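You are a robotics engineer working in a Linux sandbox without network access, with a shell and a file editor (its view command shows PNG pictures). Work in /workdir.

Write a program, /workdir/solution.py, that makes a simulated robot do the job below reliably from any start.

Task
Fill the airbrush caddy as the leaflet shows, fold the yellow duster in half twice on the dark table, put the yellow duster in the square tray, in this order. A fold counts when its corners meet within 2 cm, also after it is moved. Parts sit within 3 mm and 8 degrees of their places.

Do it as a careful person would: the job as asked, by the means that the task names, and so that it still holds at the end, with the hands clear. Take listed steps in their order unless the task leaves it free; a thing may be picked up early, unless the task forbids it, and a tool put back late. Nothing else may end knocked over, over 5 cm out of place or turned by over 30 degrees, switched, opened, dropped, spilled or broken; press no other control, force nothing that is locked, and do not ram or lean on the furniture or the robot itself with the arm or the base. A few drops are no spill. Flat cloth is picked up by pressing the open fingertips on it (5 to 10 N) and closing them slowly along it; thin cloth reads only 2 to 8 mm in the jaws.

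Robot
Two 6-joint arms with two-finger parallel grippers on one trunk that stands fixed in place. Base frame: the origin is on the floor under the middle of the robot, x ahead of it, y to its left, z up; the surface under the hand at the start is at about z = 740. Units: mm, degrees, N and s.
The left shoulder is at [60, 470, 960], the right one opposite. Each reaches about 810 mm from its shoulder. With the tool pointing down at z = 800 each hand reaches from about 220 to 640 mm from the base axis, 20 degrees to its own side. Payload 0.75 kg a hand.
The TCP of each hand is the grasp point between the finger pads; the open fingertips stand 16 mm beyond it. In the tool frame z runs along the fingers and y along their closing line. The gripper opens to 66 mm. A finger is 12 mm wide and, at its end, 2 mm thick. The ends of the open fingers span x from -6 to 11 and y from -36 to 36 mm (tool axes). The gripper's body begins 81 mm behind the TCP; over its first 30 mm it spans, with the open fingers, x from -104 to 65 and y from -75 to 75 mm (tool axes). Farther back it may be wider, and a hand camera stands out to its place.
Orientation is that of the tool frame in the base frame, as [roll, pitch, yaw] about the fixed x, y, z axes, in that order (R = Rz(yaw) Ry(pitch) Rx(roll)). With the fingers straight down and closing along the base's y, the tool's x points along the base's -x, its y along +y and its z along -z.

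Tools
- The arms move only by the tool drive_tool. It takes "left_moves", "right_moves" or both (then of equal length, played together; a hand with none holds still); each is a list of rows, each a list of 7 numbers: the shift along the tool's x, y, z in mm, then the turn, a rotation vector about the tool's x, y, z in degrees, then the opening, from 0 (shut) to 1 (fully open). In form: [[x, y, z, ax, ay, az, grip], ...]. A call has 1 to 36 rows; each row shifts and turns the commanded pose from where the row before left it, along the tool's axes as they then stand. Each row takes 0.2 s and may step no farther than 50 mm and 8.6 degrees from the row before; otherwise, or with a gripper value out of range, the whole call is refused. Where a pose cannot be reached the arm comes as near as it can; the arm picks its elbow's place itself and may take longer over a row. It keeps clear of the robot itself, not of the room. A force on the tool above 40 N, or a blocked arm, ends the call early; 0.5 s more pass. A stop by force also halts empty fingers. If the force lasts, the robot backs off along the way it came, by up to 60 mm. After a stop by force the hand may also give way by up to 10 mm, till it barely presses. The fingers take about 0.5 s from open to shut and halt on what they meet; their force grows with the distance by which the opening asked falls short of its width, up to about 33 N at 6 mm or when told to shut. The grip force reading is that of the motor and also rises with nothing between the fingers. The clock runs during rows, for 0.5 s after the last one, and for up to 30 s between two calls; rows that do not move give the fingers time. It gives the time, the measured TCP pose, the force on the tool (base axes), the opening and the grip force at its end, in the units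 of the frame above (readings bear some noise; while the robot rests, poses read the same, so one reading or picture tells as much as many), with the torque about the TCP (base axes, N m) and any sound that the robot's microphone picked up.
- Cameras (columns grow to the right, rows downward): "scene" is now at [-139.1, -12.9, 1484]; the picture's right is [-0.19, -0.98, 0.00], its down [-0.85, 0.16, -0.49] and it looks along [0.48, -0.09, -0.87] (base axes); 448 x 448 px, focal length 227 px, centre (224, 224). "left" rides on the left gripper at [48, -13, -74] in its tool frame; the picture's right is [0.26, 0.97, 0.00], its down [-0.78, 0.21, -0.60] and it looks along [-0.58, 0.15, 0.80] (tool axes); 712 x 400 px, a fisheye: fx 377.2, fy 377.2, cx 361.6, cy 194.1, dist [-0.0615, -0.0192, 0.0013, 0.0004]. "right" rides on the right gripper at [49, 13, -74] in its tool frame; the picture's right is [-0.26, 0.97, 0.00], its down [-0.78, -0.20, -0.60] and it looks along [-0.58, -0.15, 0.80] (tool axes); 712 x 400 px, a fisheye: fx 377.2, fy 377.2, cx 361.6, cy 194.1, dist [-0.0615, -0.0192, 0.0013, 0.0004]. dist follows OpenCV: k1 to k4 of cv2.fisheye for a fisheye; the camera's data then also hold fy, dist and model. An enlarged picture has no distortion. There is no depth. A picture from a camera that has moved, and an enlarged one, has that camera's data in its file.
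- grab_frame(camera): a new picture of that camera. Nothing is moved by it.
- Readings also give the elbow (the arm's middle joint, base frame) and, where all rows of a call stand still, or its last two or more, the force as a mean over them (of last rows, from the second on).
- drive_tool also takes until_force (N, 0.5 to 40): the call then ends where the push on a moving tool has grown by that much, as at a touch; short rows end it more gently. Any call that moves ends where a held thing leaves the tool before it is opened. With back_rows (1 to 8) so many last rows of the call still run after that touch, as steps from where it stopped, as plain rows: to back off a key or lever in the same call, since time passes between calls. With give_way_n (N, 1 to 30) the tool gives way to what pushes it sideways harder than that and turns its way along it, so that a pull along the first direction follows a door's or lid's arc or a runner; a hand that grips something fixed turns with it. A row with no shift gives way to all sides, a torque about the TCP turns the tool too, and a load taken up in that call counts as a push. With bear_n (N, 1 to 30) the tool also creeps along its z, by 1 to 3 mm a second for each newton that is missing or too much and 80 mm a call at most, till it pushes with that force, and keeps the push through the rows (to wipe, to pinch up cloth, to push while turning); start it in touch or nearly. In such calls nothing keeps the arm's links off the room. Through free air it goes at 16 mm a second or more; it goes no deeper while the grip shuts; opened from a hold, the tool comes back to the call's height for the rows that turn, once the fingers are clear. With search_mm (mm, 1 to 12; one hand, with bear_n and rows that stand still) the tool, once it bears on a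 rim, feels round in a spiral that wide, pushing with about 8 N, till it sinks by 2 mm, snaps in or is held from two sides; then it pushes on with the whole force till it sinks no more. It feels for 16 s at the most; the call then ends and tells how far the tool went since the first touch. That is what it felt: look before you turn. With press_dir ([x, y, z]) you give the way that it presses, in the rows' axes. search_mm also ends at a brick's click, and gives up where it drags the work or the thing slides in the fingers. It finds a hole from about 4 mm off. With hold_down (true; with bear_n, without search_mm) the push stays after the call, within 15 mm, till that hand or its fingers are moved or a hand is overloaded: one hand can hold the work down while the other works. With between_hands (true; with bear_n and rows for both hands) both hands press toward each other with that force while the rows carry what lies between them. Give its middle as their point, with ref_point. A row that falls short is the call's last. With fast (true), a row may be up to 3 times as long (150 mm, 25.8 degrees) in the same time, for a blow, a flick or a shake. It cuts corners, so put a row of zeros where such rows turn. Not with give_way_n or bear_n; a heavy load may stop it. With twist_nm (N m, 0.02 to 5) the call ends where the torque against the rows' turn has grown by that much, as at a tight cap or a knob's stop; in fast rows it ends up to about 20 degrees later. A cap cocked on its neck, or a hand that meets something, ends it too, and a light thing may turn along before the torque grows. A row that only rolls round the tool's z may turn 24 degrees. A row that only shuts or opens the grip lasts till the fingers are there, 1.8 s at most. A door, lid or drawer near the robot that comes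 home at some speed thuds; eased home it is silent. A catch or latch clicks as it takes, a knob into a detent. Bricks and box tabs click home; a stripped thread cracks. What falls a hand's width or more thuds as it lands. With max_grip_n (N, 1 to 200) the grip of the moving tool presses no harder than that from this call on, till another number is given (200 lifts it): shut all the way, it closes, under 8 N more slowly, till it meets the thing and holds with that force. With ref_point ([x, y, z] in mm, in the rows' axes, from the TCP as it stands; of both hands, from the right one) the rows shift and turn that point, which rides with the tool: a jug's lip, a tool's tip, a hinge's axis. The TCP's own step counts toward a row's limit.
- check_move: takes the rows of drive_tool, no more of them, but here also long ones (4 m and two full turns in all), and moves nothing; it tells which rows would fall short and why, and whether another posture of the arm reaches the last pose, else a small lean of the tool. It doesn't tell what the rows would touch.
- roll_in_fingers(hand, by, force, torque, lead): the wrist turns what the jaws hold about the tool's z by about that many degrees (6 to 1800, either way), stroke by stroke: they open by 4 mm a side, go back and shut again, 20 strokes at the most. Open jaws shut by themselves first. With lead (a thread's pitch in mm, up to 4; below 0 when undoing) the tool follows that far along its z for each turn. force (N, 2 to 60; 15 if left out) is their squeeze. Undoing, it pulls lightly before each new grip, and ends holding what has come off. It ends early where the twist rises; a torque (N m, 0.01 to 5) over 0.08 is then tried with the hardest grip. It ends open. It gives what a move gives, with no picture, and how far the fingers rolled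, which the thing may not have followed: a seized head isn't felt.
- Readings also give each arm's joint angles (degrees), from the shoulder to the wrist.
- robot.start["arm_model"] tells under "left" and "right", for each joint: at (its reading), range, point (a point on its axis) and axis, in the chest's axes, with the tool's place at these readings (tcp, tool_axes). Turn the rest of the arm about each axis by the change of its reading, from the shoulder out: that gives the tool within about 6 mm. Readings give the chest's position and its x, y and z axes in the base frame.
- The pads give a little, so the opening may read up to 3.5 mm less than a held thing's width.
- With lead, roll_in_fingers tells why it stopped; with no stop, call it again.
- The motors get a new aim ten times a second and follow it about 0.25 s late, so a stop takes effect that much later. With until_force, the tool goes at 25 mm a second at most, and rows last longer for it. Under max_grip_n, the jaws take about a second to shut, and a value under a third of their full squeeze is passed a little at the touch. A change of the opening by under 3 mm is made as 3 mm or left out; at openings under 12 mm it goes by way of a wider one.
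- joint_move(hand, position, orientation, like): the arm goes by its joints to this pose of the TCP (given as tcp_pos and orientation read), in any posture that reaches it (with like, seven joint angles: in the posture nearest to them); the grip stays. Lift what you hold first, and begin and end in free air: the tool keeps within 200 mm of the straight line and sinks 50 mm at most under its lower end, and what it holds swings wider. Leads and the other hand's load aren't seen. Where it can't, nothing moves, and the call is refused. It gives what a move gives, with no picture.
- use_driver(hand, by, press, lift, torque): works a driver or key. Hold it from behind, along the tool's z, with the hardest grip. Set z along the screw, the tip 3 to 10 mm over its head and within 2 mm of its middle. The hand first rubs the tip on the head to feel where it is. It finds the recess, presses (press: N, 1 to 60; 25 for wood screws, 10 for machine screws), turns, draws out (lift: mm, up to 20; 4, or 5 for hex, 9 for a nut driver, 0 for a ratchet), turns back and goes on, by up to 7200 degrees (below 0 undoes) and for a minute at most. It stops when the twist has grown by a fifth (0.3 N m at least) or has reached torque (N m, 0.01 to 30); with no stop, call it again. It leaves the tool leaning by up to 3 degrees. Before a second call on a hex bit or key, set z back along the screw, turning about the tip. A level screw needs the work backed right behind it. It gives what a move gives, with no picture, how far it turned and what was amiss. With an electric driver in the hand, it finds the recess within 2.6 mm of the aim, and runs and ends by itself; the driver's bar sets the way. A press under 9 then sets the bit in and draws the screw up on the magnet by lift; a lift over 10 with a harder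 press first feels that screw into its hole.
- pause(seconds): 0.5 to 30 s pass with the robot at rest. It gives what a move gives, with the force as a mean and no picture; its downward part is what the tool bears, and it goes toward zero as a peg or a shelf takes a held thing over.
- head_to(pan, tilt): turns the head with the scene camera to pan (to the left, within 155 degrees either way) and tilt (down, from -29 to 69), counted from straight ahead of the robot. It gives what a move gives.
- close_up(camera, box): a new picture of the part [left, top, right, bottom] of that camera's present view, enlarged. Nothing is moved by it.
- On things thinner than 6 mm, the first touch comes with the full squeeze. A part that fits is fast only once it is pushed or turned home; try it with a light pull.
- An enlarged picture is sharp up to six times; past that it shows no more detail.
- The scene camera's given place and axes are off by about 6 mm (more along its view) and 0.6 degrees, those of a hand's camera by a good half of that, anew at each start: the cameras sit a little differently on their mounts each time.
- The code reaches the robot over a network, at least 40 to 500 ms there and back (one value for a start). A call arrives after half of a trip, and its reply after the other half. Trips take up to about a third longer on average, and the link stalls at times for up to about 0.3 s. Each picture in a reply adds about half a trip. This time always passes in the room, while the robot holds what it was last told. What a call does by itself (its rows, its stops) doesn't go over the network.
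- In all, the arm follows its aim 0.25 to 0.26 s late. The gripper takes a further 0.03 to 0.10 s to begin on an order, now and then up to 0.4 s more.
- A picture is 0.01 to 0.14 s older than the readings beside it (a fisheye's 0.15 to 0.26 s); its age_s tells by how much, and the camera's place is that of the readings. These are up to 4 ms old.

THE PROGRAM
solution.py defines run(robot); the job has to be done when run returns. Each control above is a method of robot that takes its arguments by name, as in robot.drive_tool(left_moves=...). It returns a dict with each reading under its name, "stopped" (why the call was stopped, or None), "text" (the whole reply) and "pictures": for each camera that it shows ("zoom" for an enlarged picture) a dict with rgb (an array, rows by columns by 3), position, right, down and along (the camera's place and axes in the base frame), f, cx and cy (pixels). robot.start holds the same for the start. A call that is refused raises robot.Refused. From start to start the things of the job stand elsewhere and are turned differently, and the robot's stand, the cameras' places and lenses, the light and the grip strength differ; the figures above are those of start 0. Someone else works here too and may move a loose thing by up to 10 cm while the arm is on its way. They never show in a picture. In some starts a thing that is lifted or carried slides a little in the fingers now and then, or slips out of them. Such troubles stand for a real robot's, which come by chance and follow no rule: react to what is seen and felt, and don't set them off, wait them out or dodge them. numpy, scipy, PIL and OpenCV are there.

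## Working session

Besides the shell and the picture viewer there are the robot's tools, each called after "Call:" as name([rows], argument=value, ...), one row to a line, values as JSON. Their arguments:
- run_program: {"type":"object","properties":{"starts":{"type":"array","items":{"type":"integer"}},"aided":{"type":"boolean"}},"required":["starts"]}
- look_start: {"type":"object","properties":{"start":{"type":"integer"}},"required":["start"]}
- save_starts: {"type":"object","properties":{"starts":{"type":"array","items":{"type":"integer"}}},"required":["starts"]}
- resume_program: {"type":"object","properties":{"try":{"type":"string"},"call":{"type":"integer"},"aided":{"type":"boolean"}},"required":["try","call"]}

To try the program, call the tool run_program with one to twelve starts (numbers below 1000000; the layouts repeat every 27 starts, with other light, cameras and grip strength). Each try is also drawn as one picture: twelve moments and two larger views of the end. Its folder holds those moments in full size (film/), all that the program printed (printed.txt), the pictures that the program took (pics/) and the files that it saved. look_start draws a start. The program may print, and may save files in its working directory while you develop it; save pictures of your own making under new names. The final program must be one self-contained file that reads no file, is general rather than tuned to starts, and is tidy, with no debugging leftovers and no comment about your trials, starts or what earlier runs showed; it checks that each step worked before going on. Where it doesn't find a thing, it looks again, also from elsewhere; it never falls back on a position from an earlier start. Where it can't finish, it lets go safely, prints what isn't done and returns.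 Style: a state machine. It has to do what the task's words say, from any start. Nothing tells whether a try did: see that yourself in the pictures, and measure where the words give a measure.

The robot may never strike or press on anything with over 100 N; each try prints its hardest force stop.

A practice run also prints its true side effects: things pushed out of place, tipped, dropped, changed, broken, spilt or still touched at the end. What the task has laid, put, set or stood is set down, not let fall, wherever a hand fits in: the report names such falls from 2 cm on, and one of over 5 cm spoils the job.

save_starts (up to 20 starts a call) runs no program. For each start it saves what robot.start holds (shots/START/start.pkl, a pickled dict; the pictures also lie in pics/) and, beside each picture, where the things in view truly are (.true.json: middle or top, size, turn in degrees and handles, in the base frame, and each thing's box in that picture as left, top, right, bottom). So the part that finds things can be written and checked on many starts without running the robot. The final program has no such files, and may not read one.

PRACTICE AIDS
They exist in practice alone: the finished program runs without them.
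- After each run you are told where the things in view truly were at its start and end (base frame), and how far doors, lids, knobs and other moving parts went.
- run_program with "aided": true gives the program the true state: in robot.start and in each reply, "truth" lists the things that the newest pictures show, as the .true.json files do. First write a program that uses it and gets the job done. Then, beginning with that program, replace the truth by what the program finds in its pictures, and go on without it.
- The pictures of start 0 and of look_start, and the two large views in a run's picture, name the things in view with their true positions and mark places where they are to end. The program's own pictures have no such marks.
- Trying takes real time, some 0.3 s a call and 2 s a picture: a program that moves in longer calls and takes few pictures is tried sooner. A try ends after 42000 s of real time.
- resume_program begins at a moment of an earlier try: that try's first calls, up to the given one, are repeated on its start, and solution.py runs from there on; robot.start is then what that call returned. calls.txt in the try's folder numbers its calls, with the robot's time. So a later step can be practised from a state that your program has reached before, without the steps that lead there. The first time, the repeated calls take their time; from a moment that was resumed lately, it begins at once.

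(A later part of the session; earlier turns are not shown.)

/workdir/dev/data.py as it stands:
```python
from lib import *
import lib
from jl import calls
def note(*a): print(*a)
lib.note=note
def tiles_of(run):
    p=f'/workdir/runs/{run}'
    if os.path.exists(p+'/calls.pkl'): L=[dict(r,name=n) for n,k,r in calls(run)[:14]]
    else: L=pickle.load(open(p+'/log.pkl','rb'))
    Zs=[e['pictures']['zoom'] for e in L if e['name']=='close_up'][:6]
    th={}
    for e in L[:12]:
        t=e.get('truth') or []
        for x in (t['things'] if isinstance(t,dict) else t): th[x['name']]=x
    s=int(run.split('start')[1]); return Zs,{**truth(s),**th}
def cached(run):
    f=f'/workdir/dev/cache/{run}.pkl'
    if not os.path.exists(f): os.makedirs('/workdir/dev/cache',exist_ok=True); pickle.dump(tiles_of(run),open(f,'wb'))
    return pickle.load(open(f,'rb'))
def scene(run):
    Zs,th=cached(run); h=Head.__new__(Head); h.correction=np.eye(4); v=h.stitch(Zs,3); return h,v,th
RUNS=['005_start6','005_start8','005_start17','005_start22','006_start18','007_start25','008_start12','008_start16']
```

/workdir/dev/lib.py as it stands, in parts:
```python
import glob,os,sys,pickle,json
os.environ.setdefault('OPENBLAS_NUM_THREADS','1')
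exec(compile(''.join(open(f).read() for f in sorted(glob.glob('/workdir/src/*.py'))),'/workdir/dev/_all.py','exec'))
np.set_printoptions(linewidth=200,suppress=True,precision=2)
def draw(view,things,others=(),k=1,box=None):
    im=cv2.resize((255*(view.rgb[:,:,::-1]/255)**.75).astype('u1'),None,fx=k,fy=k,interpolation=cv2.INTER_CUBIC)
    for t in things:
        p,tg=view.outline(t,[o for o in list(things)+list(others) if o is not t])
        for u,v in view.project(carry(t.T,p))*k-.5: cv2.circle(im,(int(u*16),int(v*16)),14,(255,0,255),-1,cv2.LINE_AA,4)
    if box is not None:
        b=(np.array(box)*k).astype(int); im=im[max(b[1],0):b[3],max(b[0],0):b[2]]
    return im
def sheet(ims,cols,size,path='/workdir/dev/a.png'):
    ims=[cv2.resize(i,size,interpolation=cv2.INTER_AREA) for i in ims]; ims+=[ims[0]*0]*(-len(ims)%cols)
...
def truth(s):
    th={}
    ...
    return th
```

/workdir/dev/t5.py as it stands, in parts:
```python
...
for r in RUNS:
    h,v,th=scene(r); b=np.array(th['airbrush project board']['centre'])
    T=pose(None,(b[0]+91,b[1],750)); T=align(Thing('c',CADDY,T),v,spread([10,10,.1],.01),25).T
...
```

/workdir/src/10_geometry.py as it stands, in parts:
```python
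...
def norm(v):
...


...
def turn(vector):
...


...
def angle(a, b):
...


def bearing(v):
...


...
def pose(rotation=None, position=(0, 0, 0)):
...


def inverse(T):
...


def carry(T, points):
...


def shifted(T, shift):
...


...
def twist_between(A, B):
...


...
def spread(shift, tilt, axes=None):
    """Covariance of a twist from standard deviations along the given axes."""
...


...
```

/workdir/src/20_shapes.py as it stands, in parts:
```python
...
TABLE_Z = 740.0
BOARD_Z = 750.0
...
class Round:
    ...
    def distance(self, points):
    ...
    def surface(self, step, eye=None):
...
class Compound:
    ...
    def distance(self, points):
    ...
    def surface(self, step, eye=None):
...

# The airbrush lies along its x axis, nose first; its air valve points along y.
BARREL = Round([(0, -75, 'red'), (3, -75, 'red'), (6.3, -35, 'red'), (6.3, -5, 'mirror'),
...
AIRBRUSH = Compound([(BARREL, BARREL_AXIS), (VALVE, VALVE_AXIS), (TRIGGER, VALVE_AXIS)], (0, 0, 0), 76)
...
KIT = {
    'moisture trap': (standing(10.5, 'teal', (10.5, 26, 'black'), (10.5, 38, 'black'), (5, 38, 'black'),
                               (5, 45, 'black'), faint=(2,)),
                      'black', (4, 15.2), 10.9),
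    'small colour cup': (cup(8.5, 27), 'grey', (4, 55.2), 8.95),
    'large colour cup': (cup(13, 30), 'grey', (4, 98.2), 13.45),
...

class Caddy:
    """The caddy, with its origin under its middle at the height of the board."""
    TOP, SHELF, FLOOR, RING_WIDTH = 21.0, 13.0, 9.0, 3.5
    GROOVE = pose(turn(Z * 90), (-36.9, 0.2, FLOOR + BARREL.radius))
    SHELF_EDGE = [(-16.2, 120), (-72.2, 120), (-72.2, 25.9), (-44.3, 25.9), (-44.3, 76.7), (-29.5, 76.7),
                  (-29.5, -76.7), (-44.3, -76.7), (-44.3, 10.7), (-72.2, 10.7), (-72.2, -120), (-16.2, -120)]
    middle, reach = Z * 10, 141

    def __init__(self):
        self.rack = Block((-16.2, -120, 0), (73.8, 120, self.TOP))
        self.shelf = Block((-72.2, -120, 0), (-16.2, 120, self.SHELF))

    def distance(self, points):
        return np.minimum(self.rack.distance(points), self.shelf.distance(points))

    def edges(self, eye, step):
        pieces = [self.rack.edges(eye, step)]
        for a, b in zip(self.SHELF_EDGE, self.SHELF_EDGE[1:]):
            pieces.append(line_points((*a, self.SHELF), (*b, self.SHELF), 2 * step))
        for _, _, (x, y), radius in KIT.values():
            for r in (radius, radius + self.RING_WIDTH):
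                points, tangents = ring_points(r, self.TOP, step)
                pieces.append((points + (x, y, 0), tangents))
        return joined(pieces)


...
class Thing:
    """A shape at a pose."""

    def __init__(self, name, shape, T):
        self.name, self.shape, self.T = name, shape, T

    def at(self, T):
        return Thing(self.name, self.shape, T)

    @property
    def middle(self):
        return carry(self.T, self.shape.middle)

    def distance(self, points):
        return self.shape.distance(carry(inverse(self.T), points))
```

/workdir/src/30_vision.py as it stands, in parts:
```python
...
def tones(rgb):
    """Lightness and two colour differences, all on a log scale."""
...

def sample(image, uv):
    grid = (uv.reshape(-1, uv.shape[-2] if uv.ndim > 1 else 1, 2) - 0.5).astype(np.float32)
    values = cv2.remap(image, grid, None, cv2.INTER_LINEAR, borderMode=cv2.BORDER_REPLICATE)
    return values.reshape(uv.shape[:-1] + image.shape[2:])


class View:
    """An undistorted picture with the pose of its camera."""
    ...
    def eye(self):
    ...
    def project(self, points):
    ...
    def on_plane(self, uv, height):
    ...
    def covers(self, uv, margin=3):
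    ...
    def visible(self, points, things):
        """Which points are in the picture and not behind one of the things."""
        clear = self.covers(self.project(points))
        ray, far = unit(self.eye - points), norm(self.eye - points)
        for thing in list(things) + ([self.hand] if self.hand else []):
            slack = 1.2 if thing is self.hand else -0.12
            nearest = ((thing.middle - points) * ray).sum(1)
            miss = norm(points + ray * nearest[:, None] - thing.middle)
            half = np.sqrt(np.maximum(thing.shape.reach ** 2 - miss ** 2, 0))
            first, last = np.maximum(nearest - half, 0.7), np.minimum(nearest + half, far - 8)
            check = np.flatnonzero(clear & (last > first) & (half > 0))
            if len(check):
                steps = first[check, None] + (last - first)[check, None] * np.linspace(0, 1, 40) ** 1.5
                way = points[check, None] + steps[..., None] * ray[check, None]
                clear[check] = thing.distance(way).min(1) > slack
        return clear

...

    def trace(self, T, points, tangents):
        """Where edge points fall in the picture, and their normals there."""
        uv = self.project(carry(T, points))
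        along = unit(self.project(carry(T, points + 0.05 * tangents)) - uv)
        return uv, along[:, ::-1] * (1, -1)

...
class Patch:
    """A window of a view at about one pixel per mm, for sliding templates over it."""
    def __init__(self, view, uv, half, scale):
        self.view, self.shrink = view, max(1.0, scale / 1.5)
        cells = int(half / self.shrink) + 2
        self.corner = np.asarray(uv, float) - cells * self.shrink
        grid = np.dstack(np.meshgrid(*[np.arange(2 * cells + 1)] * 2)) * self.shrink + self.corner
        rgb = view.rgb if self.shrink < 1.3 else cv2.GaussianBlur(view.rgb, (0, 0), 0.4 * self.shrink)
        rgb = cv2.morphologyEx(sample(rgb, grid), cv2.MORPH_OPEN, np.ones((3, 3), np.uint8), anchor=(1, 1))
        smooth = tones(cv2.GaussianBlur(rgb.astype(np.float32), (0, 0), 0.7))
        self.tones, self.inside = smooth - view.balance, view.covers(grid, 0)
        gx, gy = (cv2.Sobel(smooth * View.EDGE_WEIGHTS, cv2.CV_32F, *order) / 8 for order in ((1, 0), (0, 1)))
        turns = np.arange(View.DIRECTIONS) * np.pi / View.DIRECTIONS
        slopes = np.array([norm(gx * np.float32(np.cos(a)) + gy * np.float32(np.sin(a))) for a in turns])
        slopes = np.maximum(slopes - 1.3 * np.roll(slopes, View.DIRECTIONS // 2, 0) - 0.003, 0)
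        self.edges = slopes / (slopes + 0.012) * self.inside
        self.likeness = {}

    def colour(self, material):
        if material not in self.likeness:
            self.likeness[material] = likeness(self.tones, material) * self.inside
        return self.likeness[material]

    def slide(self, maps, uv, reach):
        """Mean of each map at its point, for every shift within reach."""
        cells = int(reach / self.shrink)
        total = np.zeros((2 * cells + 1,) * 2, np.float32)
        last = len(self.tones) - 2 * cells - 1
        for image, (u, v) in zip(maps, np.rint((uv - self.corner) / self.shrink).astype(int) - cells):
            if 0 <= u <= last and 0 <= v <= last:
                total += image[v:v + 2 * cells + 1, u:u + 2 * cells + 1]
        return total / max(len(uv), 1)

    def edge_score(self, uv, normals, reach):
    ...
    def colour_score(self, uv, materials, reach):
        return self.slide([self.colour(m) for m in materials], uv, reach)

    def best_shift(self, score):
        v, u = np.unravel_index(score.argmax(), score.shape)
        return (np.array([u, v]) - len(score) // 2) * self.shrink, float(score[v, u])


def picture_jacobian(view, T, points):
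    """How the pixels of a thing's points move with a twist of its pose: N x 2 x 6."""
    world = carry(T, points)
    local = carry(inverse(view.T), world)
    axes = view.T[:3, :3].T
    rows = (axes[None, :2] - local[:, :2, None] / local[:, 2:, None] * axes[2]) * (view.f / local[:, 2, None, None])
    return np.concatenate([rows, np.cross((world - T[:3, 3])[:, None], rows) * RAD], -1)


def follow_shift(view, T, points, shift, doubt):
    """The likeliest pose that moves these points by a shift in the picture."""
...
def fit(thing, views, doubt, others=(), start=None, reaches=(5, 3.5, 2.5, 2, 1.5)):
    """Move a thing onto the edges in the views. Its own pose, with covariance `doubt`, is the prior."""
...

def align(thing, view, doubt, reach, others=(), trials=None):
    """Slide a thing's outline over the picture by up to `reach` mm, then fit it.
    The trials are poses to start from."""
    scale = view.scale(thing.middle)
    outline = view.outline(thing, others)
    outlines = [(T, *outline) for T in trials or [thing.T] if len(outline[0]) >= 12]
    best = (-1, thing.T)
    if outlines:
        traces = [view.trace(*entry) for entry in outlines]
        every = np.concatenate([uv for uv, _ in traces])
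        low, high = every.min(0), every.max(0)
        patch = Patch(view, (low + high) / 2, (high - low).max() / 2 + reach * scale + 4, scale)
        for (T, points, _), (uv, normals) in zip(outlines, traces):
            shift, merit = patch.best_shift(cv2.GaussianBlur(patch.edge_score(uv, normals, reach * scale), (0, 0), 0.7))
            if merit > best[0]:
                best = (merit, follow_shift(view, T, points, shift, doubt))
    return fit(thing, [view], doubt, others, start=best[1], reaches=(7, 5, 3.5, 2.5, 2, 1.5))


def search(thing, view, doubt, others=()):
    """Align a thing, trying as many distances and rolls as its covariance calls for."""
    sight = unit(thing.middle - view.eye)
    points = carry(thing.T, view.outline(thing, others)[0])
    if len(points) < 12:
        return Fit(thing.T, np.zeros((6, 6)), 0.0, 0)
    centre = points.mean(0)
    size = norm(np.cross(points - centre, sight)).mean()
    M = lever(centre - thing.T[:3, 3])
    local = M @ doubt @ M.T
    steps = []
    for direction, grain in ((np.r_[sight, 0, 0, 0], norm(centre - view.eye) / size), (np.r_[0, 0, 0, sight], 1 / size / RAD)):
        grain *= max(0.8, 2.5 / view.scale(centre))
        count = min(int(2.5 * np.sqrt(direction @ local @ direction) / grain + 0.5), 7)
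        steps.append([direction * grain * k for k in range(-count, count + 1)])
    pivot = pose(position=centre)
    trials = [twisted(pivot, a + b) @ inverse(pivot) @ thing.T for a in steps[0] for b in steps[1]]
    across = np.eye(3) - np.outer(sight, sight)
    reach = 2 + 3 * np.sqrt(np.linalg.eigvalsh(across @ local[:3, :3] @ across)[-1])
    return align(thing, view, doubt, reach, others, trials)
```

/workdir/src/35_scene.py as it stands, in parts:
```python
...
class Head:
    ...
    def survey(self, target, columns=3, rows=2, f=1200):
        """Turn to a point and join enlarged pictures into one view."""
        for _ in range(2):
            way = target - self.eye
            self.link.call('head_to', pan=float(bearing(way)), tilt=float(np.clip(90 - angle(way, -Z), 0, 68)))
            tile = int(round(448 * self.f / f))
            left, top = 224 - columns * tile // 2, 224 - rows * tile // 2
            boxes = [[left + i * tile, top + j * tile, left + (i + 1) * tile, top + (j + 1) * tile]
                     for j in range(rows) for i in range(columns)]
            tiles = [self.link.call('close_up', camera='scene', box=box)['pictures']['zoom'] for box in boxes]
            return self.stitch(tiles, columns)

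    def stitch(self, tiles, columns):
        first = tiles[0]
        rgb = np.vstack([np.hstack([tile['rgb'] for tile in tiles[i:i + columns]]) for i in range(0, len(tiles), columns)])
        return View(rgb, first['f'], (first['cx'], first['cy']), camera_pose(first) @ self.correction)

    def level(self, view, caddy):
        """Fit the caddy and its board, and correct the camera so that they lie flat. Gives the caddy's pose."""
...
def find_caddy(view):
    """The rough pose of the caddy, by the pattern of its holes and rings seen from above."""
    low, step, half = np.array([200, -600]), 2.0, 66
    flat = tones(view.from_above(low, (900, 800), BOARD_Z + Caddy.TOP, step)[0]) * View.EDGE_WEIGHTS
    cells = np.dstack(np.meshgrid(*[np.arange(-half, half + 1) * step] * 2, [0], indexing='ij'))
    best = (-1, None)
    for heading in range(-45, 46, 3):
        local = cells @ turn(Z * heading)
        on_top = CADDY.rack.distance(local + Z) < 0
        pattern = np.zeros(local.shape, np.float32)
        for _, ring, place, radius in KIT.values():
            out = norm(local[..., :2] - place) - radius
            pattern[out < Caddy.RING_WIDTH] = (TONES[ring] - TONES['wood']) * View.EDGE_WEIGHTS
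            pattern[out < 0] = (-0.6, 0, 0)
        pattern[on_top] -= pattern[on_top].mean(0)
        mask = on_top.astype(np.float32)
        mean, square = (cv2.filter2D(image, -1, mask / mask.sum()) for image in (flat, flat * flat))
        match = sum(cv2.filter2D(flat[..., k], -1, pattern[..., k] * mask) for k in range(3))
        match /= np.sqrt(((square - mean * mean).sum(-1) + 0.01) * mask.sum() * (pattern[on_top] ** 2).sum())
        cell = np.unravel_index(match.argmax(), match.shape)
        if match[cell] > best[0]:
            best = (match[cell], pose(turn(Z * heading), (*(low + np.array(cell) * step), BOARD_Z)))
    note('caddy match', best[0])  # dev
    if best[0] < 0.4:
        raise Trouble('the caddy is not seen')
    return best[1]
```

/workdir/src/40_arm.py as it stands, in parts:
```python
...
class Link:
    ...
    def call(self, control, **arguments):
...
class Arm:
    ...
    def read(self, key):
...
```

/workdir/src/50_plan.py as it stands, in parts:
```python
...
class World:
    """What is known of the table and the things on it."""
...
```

View /workdir/dev/a.png

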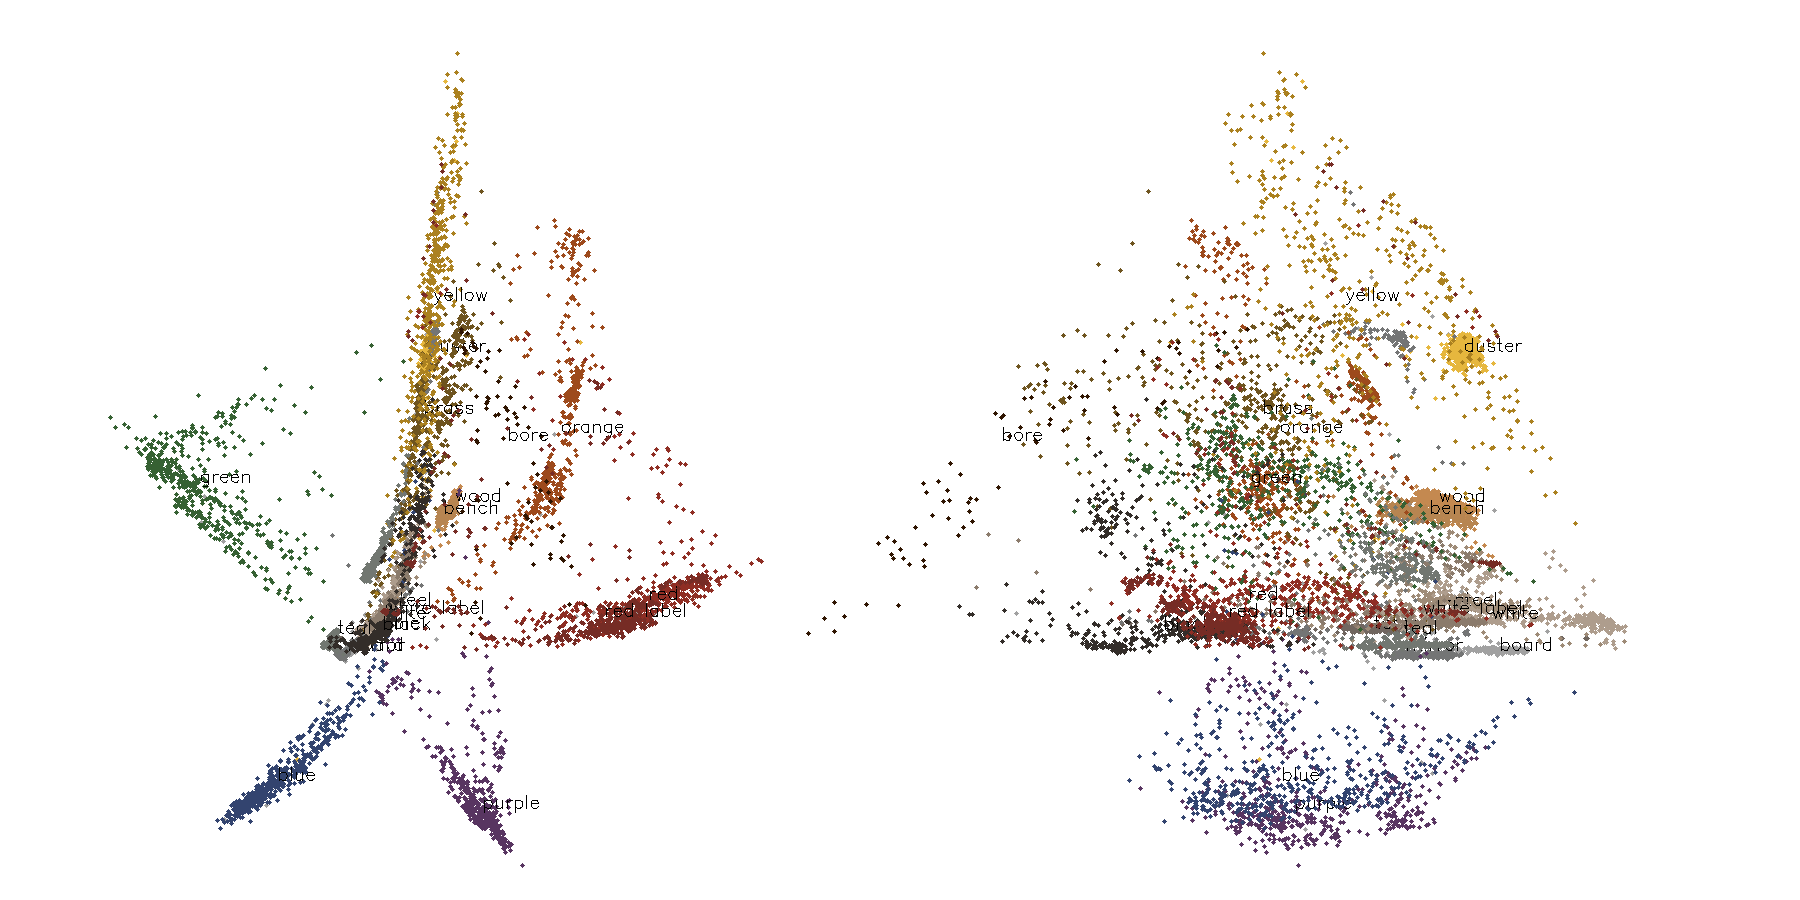

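```bash
cd /workdir; python - <<'E'
p='src/30_vision.py'; s=open(p).read()
s=s.replace('''def sample(image, uv):''','''# Tones of the materials against those of the board: their means and their spreads.
TONES = {
    'board': ((-0.03, 0, 0), (0.13, 0.025, 0.03)),
    'table': ((-0.4, 0.07, 0.06), (0.12, 0.022, 0.025)),
    'duster': ((-0.12, 0.24, 0.9), (0.08, 0.03, 0.06)),
    'wood': ((-0.22, 0.3, 0.43), (0.13, 0.03, 0.045)),
    'red': ((-0.7, 0.88, 0.22), (0.3, 0.17, 0.17)),
    'orange': ((-0.6, 0.6, 0.78), (0.25, 0.08, 0.3)),
    'yellow': ((-0.42, 0.25, 1.12), (0.24, 0.06, 0.3)),
    'brass': ((-0.72, 0.25, 0.72), (0.26, 0.08, 0.2)),
    'green': ((-0.7, -0.42, 0.52), (0.28, 0.14, 0.17)),
    'blue': ((-0.6, -0.18, -0.37), (0.28, 0.13, 0.13)),
    'purple': ((-0.55, 0.39, -0.42), (0.26, 0.08, 0.16)),
    'teal': ((-0.22, -0.03, 0.12), (0.2, 0.07, 0.12)),
    'white': ((0.05, 0.1, 0.12), (0.24, 0.04, 0.07)),
    'steel': ((-0.12, 0.12, 0.14), (0.18, 0.035, 0.05)),
    'black': ((-1.0, 0.12, 0.16), (0.22, 0.08, 0.17)),
    'bore': ((-1.5, 0.45, 0.6), (0.35, 0.15, 0.3)),
}
BACKDROPS = ('board', 'table', 'duster', 'wood')


def density(image, material):
    mean, deviation = np.float32(TONES[material])
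    return (1 + (((image - mean) / deviation) ** 2).sum(-1) / 10) ** -6.5 / deviation.prod()


class Colours(dict):
    """For each material, how likely each pixel of a picture shows it."""

    def __init__(self, image):
        super().__init__()
        self.image, self.backdrop = image, sum(density(image, name) for name in BACKDROPS) + 8

    def __missing__(self, material):
        if material.endswith(' label'):
            self[material] = np.maximum(self[material.split()[0]], self['white'])
        else:
            own = density(self.image, material)
            self[material] = own / (self.backdrop + own * (material not in BACKDROPS))
        return self[material]


def sample(image, uv):''')
s=s.replace('''        self.tones, self.inside = smooth - view.balance, view.covers(grid, 0)
''','''        self.colours, self.width = Colours(smooth - view.balance), len(grid)
''')
s=s.replace('''        self.edges = slopes / (slopes + 0.012) * self.inside
        self.likeness = {}

    def colour(self, material):
        if material not in self.likeness:
            self.likeness[material] = likeness(self.tones, material) * self.inside
        return self.likeness[material]
''','''        self.edges = slopes / (slopes + 0.012) * view.covers(grid, 0)
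''')
s=s.replace("last = len(self.tones) - 2","last = self.width - 2").replace("[self.colour(m) for m in materials]","[self.colours[m] for m in materials]")
s=s.replace("slack = 1.2 if thing is self.hand","slack = 0.5 if thing is self.hand")
s=s.replace('''    def trace(self, T, points, tangents):''','''    def coloured(self, thing, others=(), step=3.5):
        """Where a thing's visible surface falls in the picture, and its materials there."""
        points, materials = thing.shape.surface(step, carry(inverse(thing.T), self.eye))
        points, materials = carry(thing.T, points[materials != 'mirror']), materials[materials != 'mirror']
        seen = self.visible(points, [thing, *others])
        return self.project(points[seen]), materials[seen]

    def colour_match(self, thing, others=()):
        """The share of a thing's surface that has the right colour."""
        uv, materials = self.coloured(thing, others, 2)
        if not len(uv):
            return 0.0
        colours = Colours(sample(self.sharp, uv) / self.EDGE_WEIGHTS - self.balance)
        return float(np.mean([colours[material][k] for k, material in enumerate(materials)]))

    def trace(self, T, points, tangents):''')
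a=s.index("    def best_shift("); b=s.index("def picture_jacobian")
s=s[:a]+'''    def shifts(self, score):
        """The shift in the picture that each cell of a score stands for."""
        return (np.dstack(np.indices(score.shape)[::-1]) - len(score) // 2) * self.shrink


def peaks(score, apart, count):
    """Rows and columns of the highest local maxima."""
    cells = np.argwhere(score >= cv2.dilate(score, np.ones((2 * apart + 1,) * 2, np.uint8)))
    return [tuple(cell) for cell in cells[np.argsort(-score[tuple(cells.T)])[:count]]]


'''+s[b:]
a=s.index("def align("); b=s.index("def search(")
s=s[:a]+'''def surprise(A, B, doubt):
    """Squared distance of two poses in standard deviations."""
    twist = twist_between(A, B)
    return twist @ np.linalg.solve(doubt + 1e-6 * np.eye(6), twist)


def align(thing, view, doubt, reach, others, trials):
    """Slide a thing's outline over the picture by up to `reach` mm from each trial pose, and fit the best matches."""
    scale, worth = view.scale(thing.middle), 0.012
    points, tangents = view.outline(thing, others)
    traces = [view.trace(T, points, tangents) for T in trials]
    every = np.concatenate([uv for uv, _ in traces])
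    low, high = every.min(0), every.max(0)
    patch = Patch(view, (low + high) / 2, (high - low).max() / 2 + reach * scale + 4, scale)
    J = picture_jacobian(view, thing.T, points).mean(0)
    firmness, matches = np.linalg.inv(J @ doubt @ J.T + np.eye(2)), []
    for T, (uv, normals) in zip(trials, traces):
        score = cv2.GaussianBlur(patch.edge_score(uv, normals, reach * scale), (0, 0), 0.7)
        shifts = patch.shifts(score)
        score -= worth / 3 * ((shifts @ firmness) * shifts).sum(-1)
        matches += [(score[cell], T, shifts[cell]) for cell in peaks(score, 2, 2)]
    starts = [thing.T] + [follow_shift(view, T, points, shift, doubt)
                          for _, T, shift in sorted(matches, key=lambda match: -match[0])[:3]]
    fits = [fit(thing, [view], doubt, others, start, (7, 5, 3.5, 2.5, 2, 1.5)) for start in starts]
    return max(fits, key=lambda found: found.found - worth / 2 * surprise(thing.T, found.T, doubt))


'''+s[b:]
open(p,'w').write(s)

p='src/35_scene.py'; s=open(p).read()
a=s.index("        for _ in range(2):\n            way"); b=s.index("    def stitch")
s=s[:a]+'''        way = target - self.eye
        self.link.call('head_to', pan=float(bearing(way)), tilt=float(np.clip(90 - angle(way, -Z), 0, 68)))
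        tile = int(round(448 * self.f / f))
        left, top = 224 - columns * tile // 2, 224 - rows * tile // 2
        boxes = [[left + i * tile, top + j * tile, left + (i + 1) * tile, top + (j + 1) * tile]
                 for j in range(rows) for i in range(columns)]
        return self.stitch([self.link.call('close_up', camera='scene', box=box)['pictures']['zoom'] for box in boxes], columns)

'''+s[b:]
s=s.replace("(TONES[ring] - TONES['wood'])","np.subtract(TONES[ring][0], TONES['wood'][0])")
s+='''

def balance(view, world):
    """Take the board's tones as the view's reference for colours."""
    grid = np.stack(np.meshgrid(np.linspace(-160, 10, 18), np.linspace(-140, 140, 28), 0), -1).reshape(-1, 3)
    uv = view.project(carry(world.board.T, grid))
    view.balance = np.median(sample(view.sharp, uv[view.covers(uv)]), 0) / View.EDGE_WEIGHTS


def attitudes(shape):
    """Rotations in which a part may be found, each with a cost for being unusual."""
    if shape is AIRBRUSH:
        return [(turn(Z * heading) @ turn(X * roll), 0.05 * (roll % 180 > 0))
                for heading in range(0, 360, 8) for roll in (0, -35, 35, 180, 145, 215)]
    return [(np.eye(3), 0)] + [(turn(Z * heading) @ turn(Y * tilt), cost)
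                               for tilt, step, cost in ((24, 45, 0.1), (90, 15, 0.05)) for heading in range(0, 360, step)]


def lowered(world, thing, eye):
    """A thing moved along the line of sight until it rests on something."""
    way = (thing.middle - eye) / (eye[2] - thing.middle[2])
    points = carry(thing.T, thing.shape.surface(3)[0])
    drop = points[:, 2].min() - BOARD_Z - 30
    for _ in range(30):
        moved = points + way * drop
        drop += 0.7 * min(floor.distance(moved).min() for floor in world.floors)
    return thing.at(shifted(thing.T, way * drop))


class Finder:
    """Finds loose parts anywhere in a view by their colours and outlines."""

    def __init__(self, view, world):
        self.view, self.world = view, world
        self.shrink = 1.6 * view.scale(view.on_plane(view.size / 2, BOARD_Z))
        small = cv2.resize(view.rgb, None, fx=1 / self.shrink, fy=1 / self.shrink, interpolation=cv2.INTER_AREA)
        self.colours = Colours(tones(small) - view.balance)
        ground = view.on_plane((np.dstack(np.indices(small.shape[:2])[::-1]) + 0.5) * self.shrink, TABLE_Z + 25)
        self.open = np.min([wall.distance(ground) for wall in world.walls], 0) > -25

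    def spots(self, material, count):
        """Places in the picture with a patch of a colour."""
        likeness = self.colours[material] * self.open
        score = cv2.GaussianBlur(likeness, (0, 0), 3.5) - cv2.GaussianBlur(likeness, (0, 0), 12)
        return [(np.array(cell[::-1]) + 0.5) * self.shrink for cell in peaks(score, 8, count) if score[cell] > 0.06]

    def matches(self, name, uv, key):
        """The best fits of a part whose key colour is near a pixel, each with its merit."""
        view, shape, reach = self.view, shape_of(name), 16
        centre = view.on_plane(uv, BOARD_Z + 15)
        scale = view.scale(centre)
        patch = Patch(view, uv, (1.6 * shape.reach + reach + 5) * scale, scale)
        points, materials = shape.surface(3)
        anchor, rough = points[materials == key].mean(0), []
        for rotation, cost in attitudes(shape):
            thing = Thing(name, shape, pose(rotation, centre - rotation @ anchor))
            outline = view.outline(thing)
            score = (cv2.GaussianBlur(patch.edge_score(*view.trace(thing.T, *outline), reach * scale), (0, 0), 1)
                     + 0.5 * patch.colour_score(*view.coloured(thing), reach * scale))
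            cell = peaks(score, 1, 1)[0]
            shift = view.on_plane(uv + patch.shifts(score)[cell], centre[2]) - centre
            rough.append((score[cell] - cost, thing.at(shifted(thing.T, shift)), cost))
        rough.sort(key=lambda match: -match[0])
        return [self.refined(thing, cost) for merit, thing, cost in rough[:4] if merit > max(0.3, rough[0][0] - 0.15)]

    def refined(self, thing, cost):
        view, upright = self.view, thing.shape is not AIRBRUSH and not cost
        doubt = spread([4, 4, 1], 2 if upright else [4, 4, 8] if abs(thing.T[2, 2]) < 0.1 else 8)
        found = fit(lowered(self.world, thing, view.eye), [view], doubt)
        thing = lowered(self.world, thing.at(found.T), view.eye)
        thing.doubt = np.linalg.inv(np.linalg.inv(doubt) + found.information / 8) + spread([2.5, 2.5, 1.5], 0.7)
        colour = view.colour_match(thing)
        thing.why = (found.found, colour, cost)  # dev
        return found.found + min(colour, 0.7) - cost, thing

    def find(self, names):
        """Give each part the best match that no other part has taken."""
        matches = []
        for name in names:
            key = KEY_COLOURS.get(name) or KIT[name][1]
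            for uv in self.spots(key, 14 if key == 'steel' else 6):
                matches += self.matches(name, uv, key)
        found, taken = {}, [part for part in self.world.parts.values() if part.name not in names]
        self.all = matches  # dev
        for merit, thing in sorted(matches, key=lambda match: -match[0]):
            core = carry(thing.T, thing.shape.surface(5)[0] * 0.7 + thing.shape.middle * 0.3)
            if merit > 0.85 and thing.name not in found and all(other.distance(core).min() > 0 for other in taken):
                found[thing.name] = thing
                thing.merit = merit  # dev
                taken.append(thing)
        return found
'''
open(p,'w').write(s)
p='src/20_shapes.py'; s=open(p).read()
s=s.replace("'grey', (4","'steel', (4")
s=s.replace('''

class Caddy:''','''KEY_COLOURS = {'airbrush': 'red'}


def shape_of(name):
    return KIT[name][0] if name in KIT else AIRBRUSH


class Caddy:''')
s=s.replace('''    """A shape at a pose."""

    def __init__(self, name, shape, T):
        self.name, self.shape, self.T = name, shape, T
''','''    """A shape at a pose, with the covariance of that pose."""

    def __init__(self, name, shape, T, doubt=spread(1.5, 2)):
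        self.name, self.shape, self.T, self.doubt = name, shape, T, doubt
''').replace("return Thing(self.name, self.shape, T)","return Thing(self.name, self.shape, T, self.doubt)")
open(p,'w').write(s)
E
cd dev; cat > t6.py <<'E'
from data import *
import time
ims=[]
for r in sys.argv[1:] or RUNS:
    h,v,th=scene(r); b=np.array(th['airbrush project board']['centre']); t0=time.time()
    T=h.level(v,find_caddy(v)); W=T@inverse(pose(None,(b[0]+91,b[1],750))); w=World(T); balance(v,w); t1=time.time()
    F=Finder(v,w); found=F.find(['airbrush',*KIT]); print(r,'time',round(t1-t0,1),round(time.time()-t1,1))
    for n in ['airbrush',*KIT]:
        x=th[n]; c=carry(W,x['centre'])
        if n not in found: print('   MISSING',n,x['tilt'],[(round(m,2),t.why) for m,t in F.all if t.name==n and norm(t.middle-c)<15][:2]); continue
        p=found[n]; m=p.middle+(p.T[:3,1]*12.85 if n=='airbrush' else 0); tilt=angle(p.T[:3,2],Z)
        rival=max([(mm,) for mm,t in F.all if t.name==n and norm(t.middle-p.middle)>12]+[(0,)])[0]
        alt=max([mm for mm,t in F.all if t.name==n and norm(t.middle-p.middle)<12 and angle(t.T[:3,2],p.T[:3,2])>30]+[0])
        if norm(m-c)>2.5 or abs(tilt-x['tilt'])>4 or p.merit<1.25 or max(rival,alt)>p.merit-.25: print('  ',n,'err',m-c,'tilt',round(tilt),x['tilt'],'head',round(bearing(p.T[:3,2])),'merit',round(p.merit,2),np.round(p.why,2),'rival',round(rival,2),'alt',round(alt,2))
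    ims.append(draw(v,list(found.values()))[150:700,150:1150])
sheet(ims[:6],2,(1000,550))
E
sed -i 's/T=align(Thing.*$//' t5.py; python t6.py
```

```text
caddy match 0.7678216
005_start6 time 3.1 24.6
   airbrush err [-21.54   7.13  -6.5 ] tilt 176 37 head 38 merit 1.48 [0.78 0.88 0.  ] rival 1.05 alt 1.47
   moisture trap err [-201.3  -488.97   14.1 ] tilt 24 90 head 177 merit 1.29 [0.69 0.88 0.1 ] rival 1.25 alt 0
   small colour cup err [ 83.47 -87.35   0.55] tilt 1 0 head 20 merit 1.25 [0.55 0.75 0.  ] rival 1.21 alt 1.09
   brass hose coupler err [ 0.52 -0.46  0.22] tilt 3 0 head 172 merit 1.4 [0.7  0.88 0.  ] rival 1.38 alt 0
   green paint bottle err [ 1.91 -0.03 -1.8 ] tilt 1 0 head -157 merit 1.66 [0.96 0.76 0.  ] rival 0.74 alt 0
   red paint bottle err [-7.35 -7.62 10.51] tilt 89 90 head 93 merit 1.37 [0.73 0.7  0.05] rival 0.97 alt 0.91
caddy match 0.79876524
005_start8 time 3.0 24.4
   airbrush err [-1.78 -0.56  3.15] tilt 15 25 head 170 merit 1.41 [0.71 0.77 0.  ] rival 1.08 alt 1.22
   moisture trap err [ 1.72  0.63 -0.36] tilt 1 0 head 171 merit 1.56 [0.86 0.83 0.  ] rival 1.4 alt 0
   small colour cup err [ -61.82 -287.16   -7.89] tilt 26 0 head 130 merit 1.2 [0.6  0.81 0.1 ] rival 1.15 alt 1.19
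   large colour cup err [201.01 125.86  -0.5 ] tilt 27 25 head -9 merit 1.17 [0.57 0.7  0.1 ] rival 1.22 alt 0
   nozzle pot err [ 1.24  1.07 -0.71] tilt 3 6 head 96 merit 1.44 [0.74 0.83 0.  ] rival 0.9 alt 1.34
   brass hose coupler err [-91.65 108.52 -17.72] tilt 89 0 head -1 merit 1.29 [0.74 0.6  0.05] rival 1.28 alt 1.17
   cleaner bottle err [ 2.3   0.99 -0.78] tilt 1 1 head -108 merit 1.66 [0.96 0.8  0.  ] rival 1.28 alt 0
   yellow paint bottle err [1.31 0.07 0.25] tilt 2 0 head 178 merit 1.47 [0.77 0.76 0.  ] rival 1.32 alt 0
caddy match 0.7493553
005_start17 time 3.0 24.6
   airbrush err [-3.07 -3.44  0.35] tilt 4 21 head 174 merit 1.37 [0.67 0.85 0.  ] rival 1.35 alt 1.32
   moisture trap err [ 0.74 -0.14  0.63] tilt 1 0 head 111 merit 1.43 [0.73 0.79 0.  ] rival 1.19 alt 0
   small colour cup err [-178.1  -202.88   15.56] tilt 1 90 head 25 merit 1.3 [0.6 0.8 0. ] rival 1.45 alt 1.09
   brass hose coupler err [-50.05 342.82   0.04] tilt 90 90 head 0 merit 1.37 [0.76 0.66 0.05] rival 1.21 alt 1.19
   green paint bottle err [ 2.96 -0.2  -0.88] tilt 1 1 head 143 merit 1.65 [0.95 0.82 0.  ] rival 0.78 alt 0
   yellow paint bottle err [ 1.31 -0.01  0.28] tilt 2 0 head 169 merit 1.41 [0.71 0.74 0.  ] rival 1.34 alt 0
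caddy match 0.839495
005_start22 time 3.7 30.2
   airbrush err [25.95  4.02  1.9 ] tilt 177 0 head -41 merit 1.47 [0.79 0.69 0.  ] rival 1.45 alt 1.46
   moisture trap err [-119.6   -61.84   13.05] tilt 25 88 head 168 merit 1.25 [0.65 0.87 0.1 ] rival 1.22 alt 0
   small colour cup err [333.04 617.63 -14.3 ] tilt 92 0 head 136 merit 1.12 [0.47 0.97 0.05] rival 1.11 alt 1.07
   nozzle pot err [0.38 0.08 0.98] tilt 92 90 head -19 merit 1.53 [0.88 0.81 0.05] rival 0.93 alt 1.5
caddy match 0.6839063
006_start18 time 3.3 25.7
   airbrush err [0.6  0.84 0.95] tilt 1 0 head 41 merit 1.55 [0.85 0.81 0.  ] rival 1.47 alt 1.44
   moisture trap err [ 0.92 -0.02  0.55] tilt 0 0 head 152 merit 1.5 [0.8  0.83 0.  ] rival 1.33 alt 0
   small colour cup err [-70.18 107.75   0.58] tilt 1 0 head 31 merit 1.34 [0.64 0.82 0.  ] rival 1.21 alt 0.47
   needle oil bottle err [0.91 0.5  0.03] tilt 0 0 head 153 merit 1.6 [0.9  0.71 0.  ] rival 1.39 alt 0
   nozzle pot err [ 1.83  0.23 -1.86] tilt 1 1 head -148 merit 1.7 [1.   0.83 0.  ] rival 0.97 alt 0
   brass hose coupler err [0.27 0.51 0.16] tilt 2 0 head -138 merit 1.41 [0.71 0.88 0.  ] rival 1.29 alt 0
caddy match 0.74085927
007_start25 time 3.0 24.1
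   airbrush err [-6.54 -6.42  7.16] tilt 145 180 head 0 merit 1.39 [0.74 0.82 0.05] rival 1.38 alt 1.34
   moisture trap err [0.65 0.51 0.61] tilt 1 0 head -104 merit 1.59 [0.89 0.81 0.  ] rival 1.53 alt 0
   small colour cup err [ 354.07 -407.14    0.56] tilt 1 0 head 82 merit 1.26 [0.56 0.98 0.  ] rival 1.23 alt 0.47
   needle oil bottle err [0.77 0.42 0.03] tilt 0 0 head -102 merit 1.68 [0.98 0.77 0.  ] rival 1.49 alt 0
   cleaner bottle err [ 478.92 -257.68  -18.01] tilt 88 0 head -91 merit 1.34 [0.69 0.85 0.05] rival 1.26 alt 1.13
caddy match 0.7882978
008_start12 time 3.1 25.8
   airbrush err [25.71  4.91  3.07] tilt 173 0 head -19 merit 1.48 [0.78 0.75 0.  ] rival 1.13 alt 1.47
   small colour cup err [268.86 527.22  -5.45] tilt 90 0 head -90 merit 1.17 [0.52 0.98 0.05] rival 1.15 alt 0
   needle oil bottle err [0.27 0.54 0.06] tilt 1 0 head -77 merit 1.63 [0.93 0.89 0.  ] rival 1.54 alt 0
   cleaner bottle err [ 428.32 -279.8   -28.6 ] tilt 92 0 head 84 merit 1.25 [0.6  0.96 0.05] rival 1.23 alt 1.08
caddy match 0.7693338
008_start16 time 3.2 26.8
   airbrush err [-1.54  3.19  4.55] tilt 6 0 head 71 merit 1.51 [0.82 0.69 0.  ] rival 1.44 alt 1.47
   small colour cup err [206.07 -88.53 -14.31] tilt 89 0 head 101 merit 1.25 [0.6  0.97 0.05] rival 1.28 alt 1.17
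   brass hose coupler err [0.45 0.46 0.12] tilt 2 0 head -151 merit 1.47 [0.77 0.77 0.  ] rival 1.24 alt 0
   red paint bottle err [ 0.42 -0.25  0.17] tilt 1 0 head 73 merit 1.49 [0.88 0.61 0.  ] rival 1.27 alt 0
```

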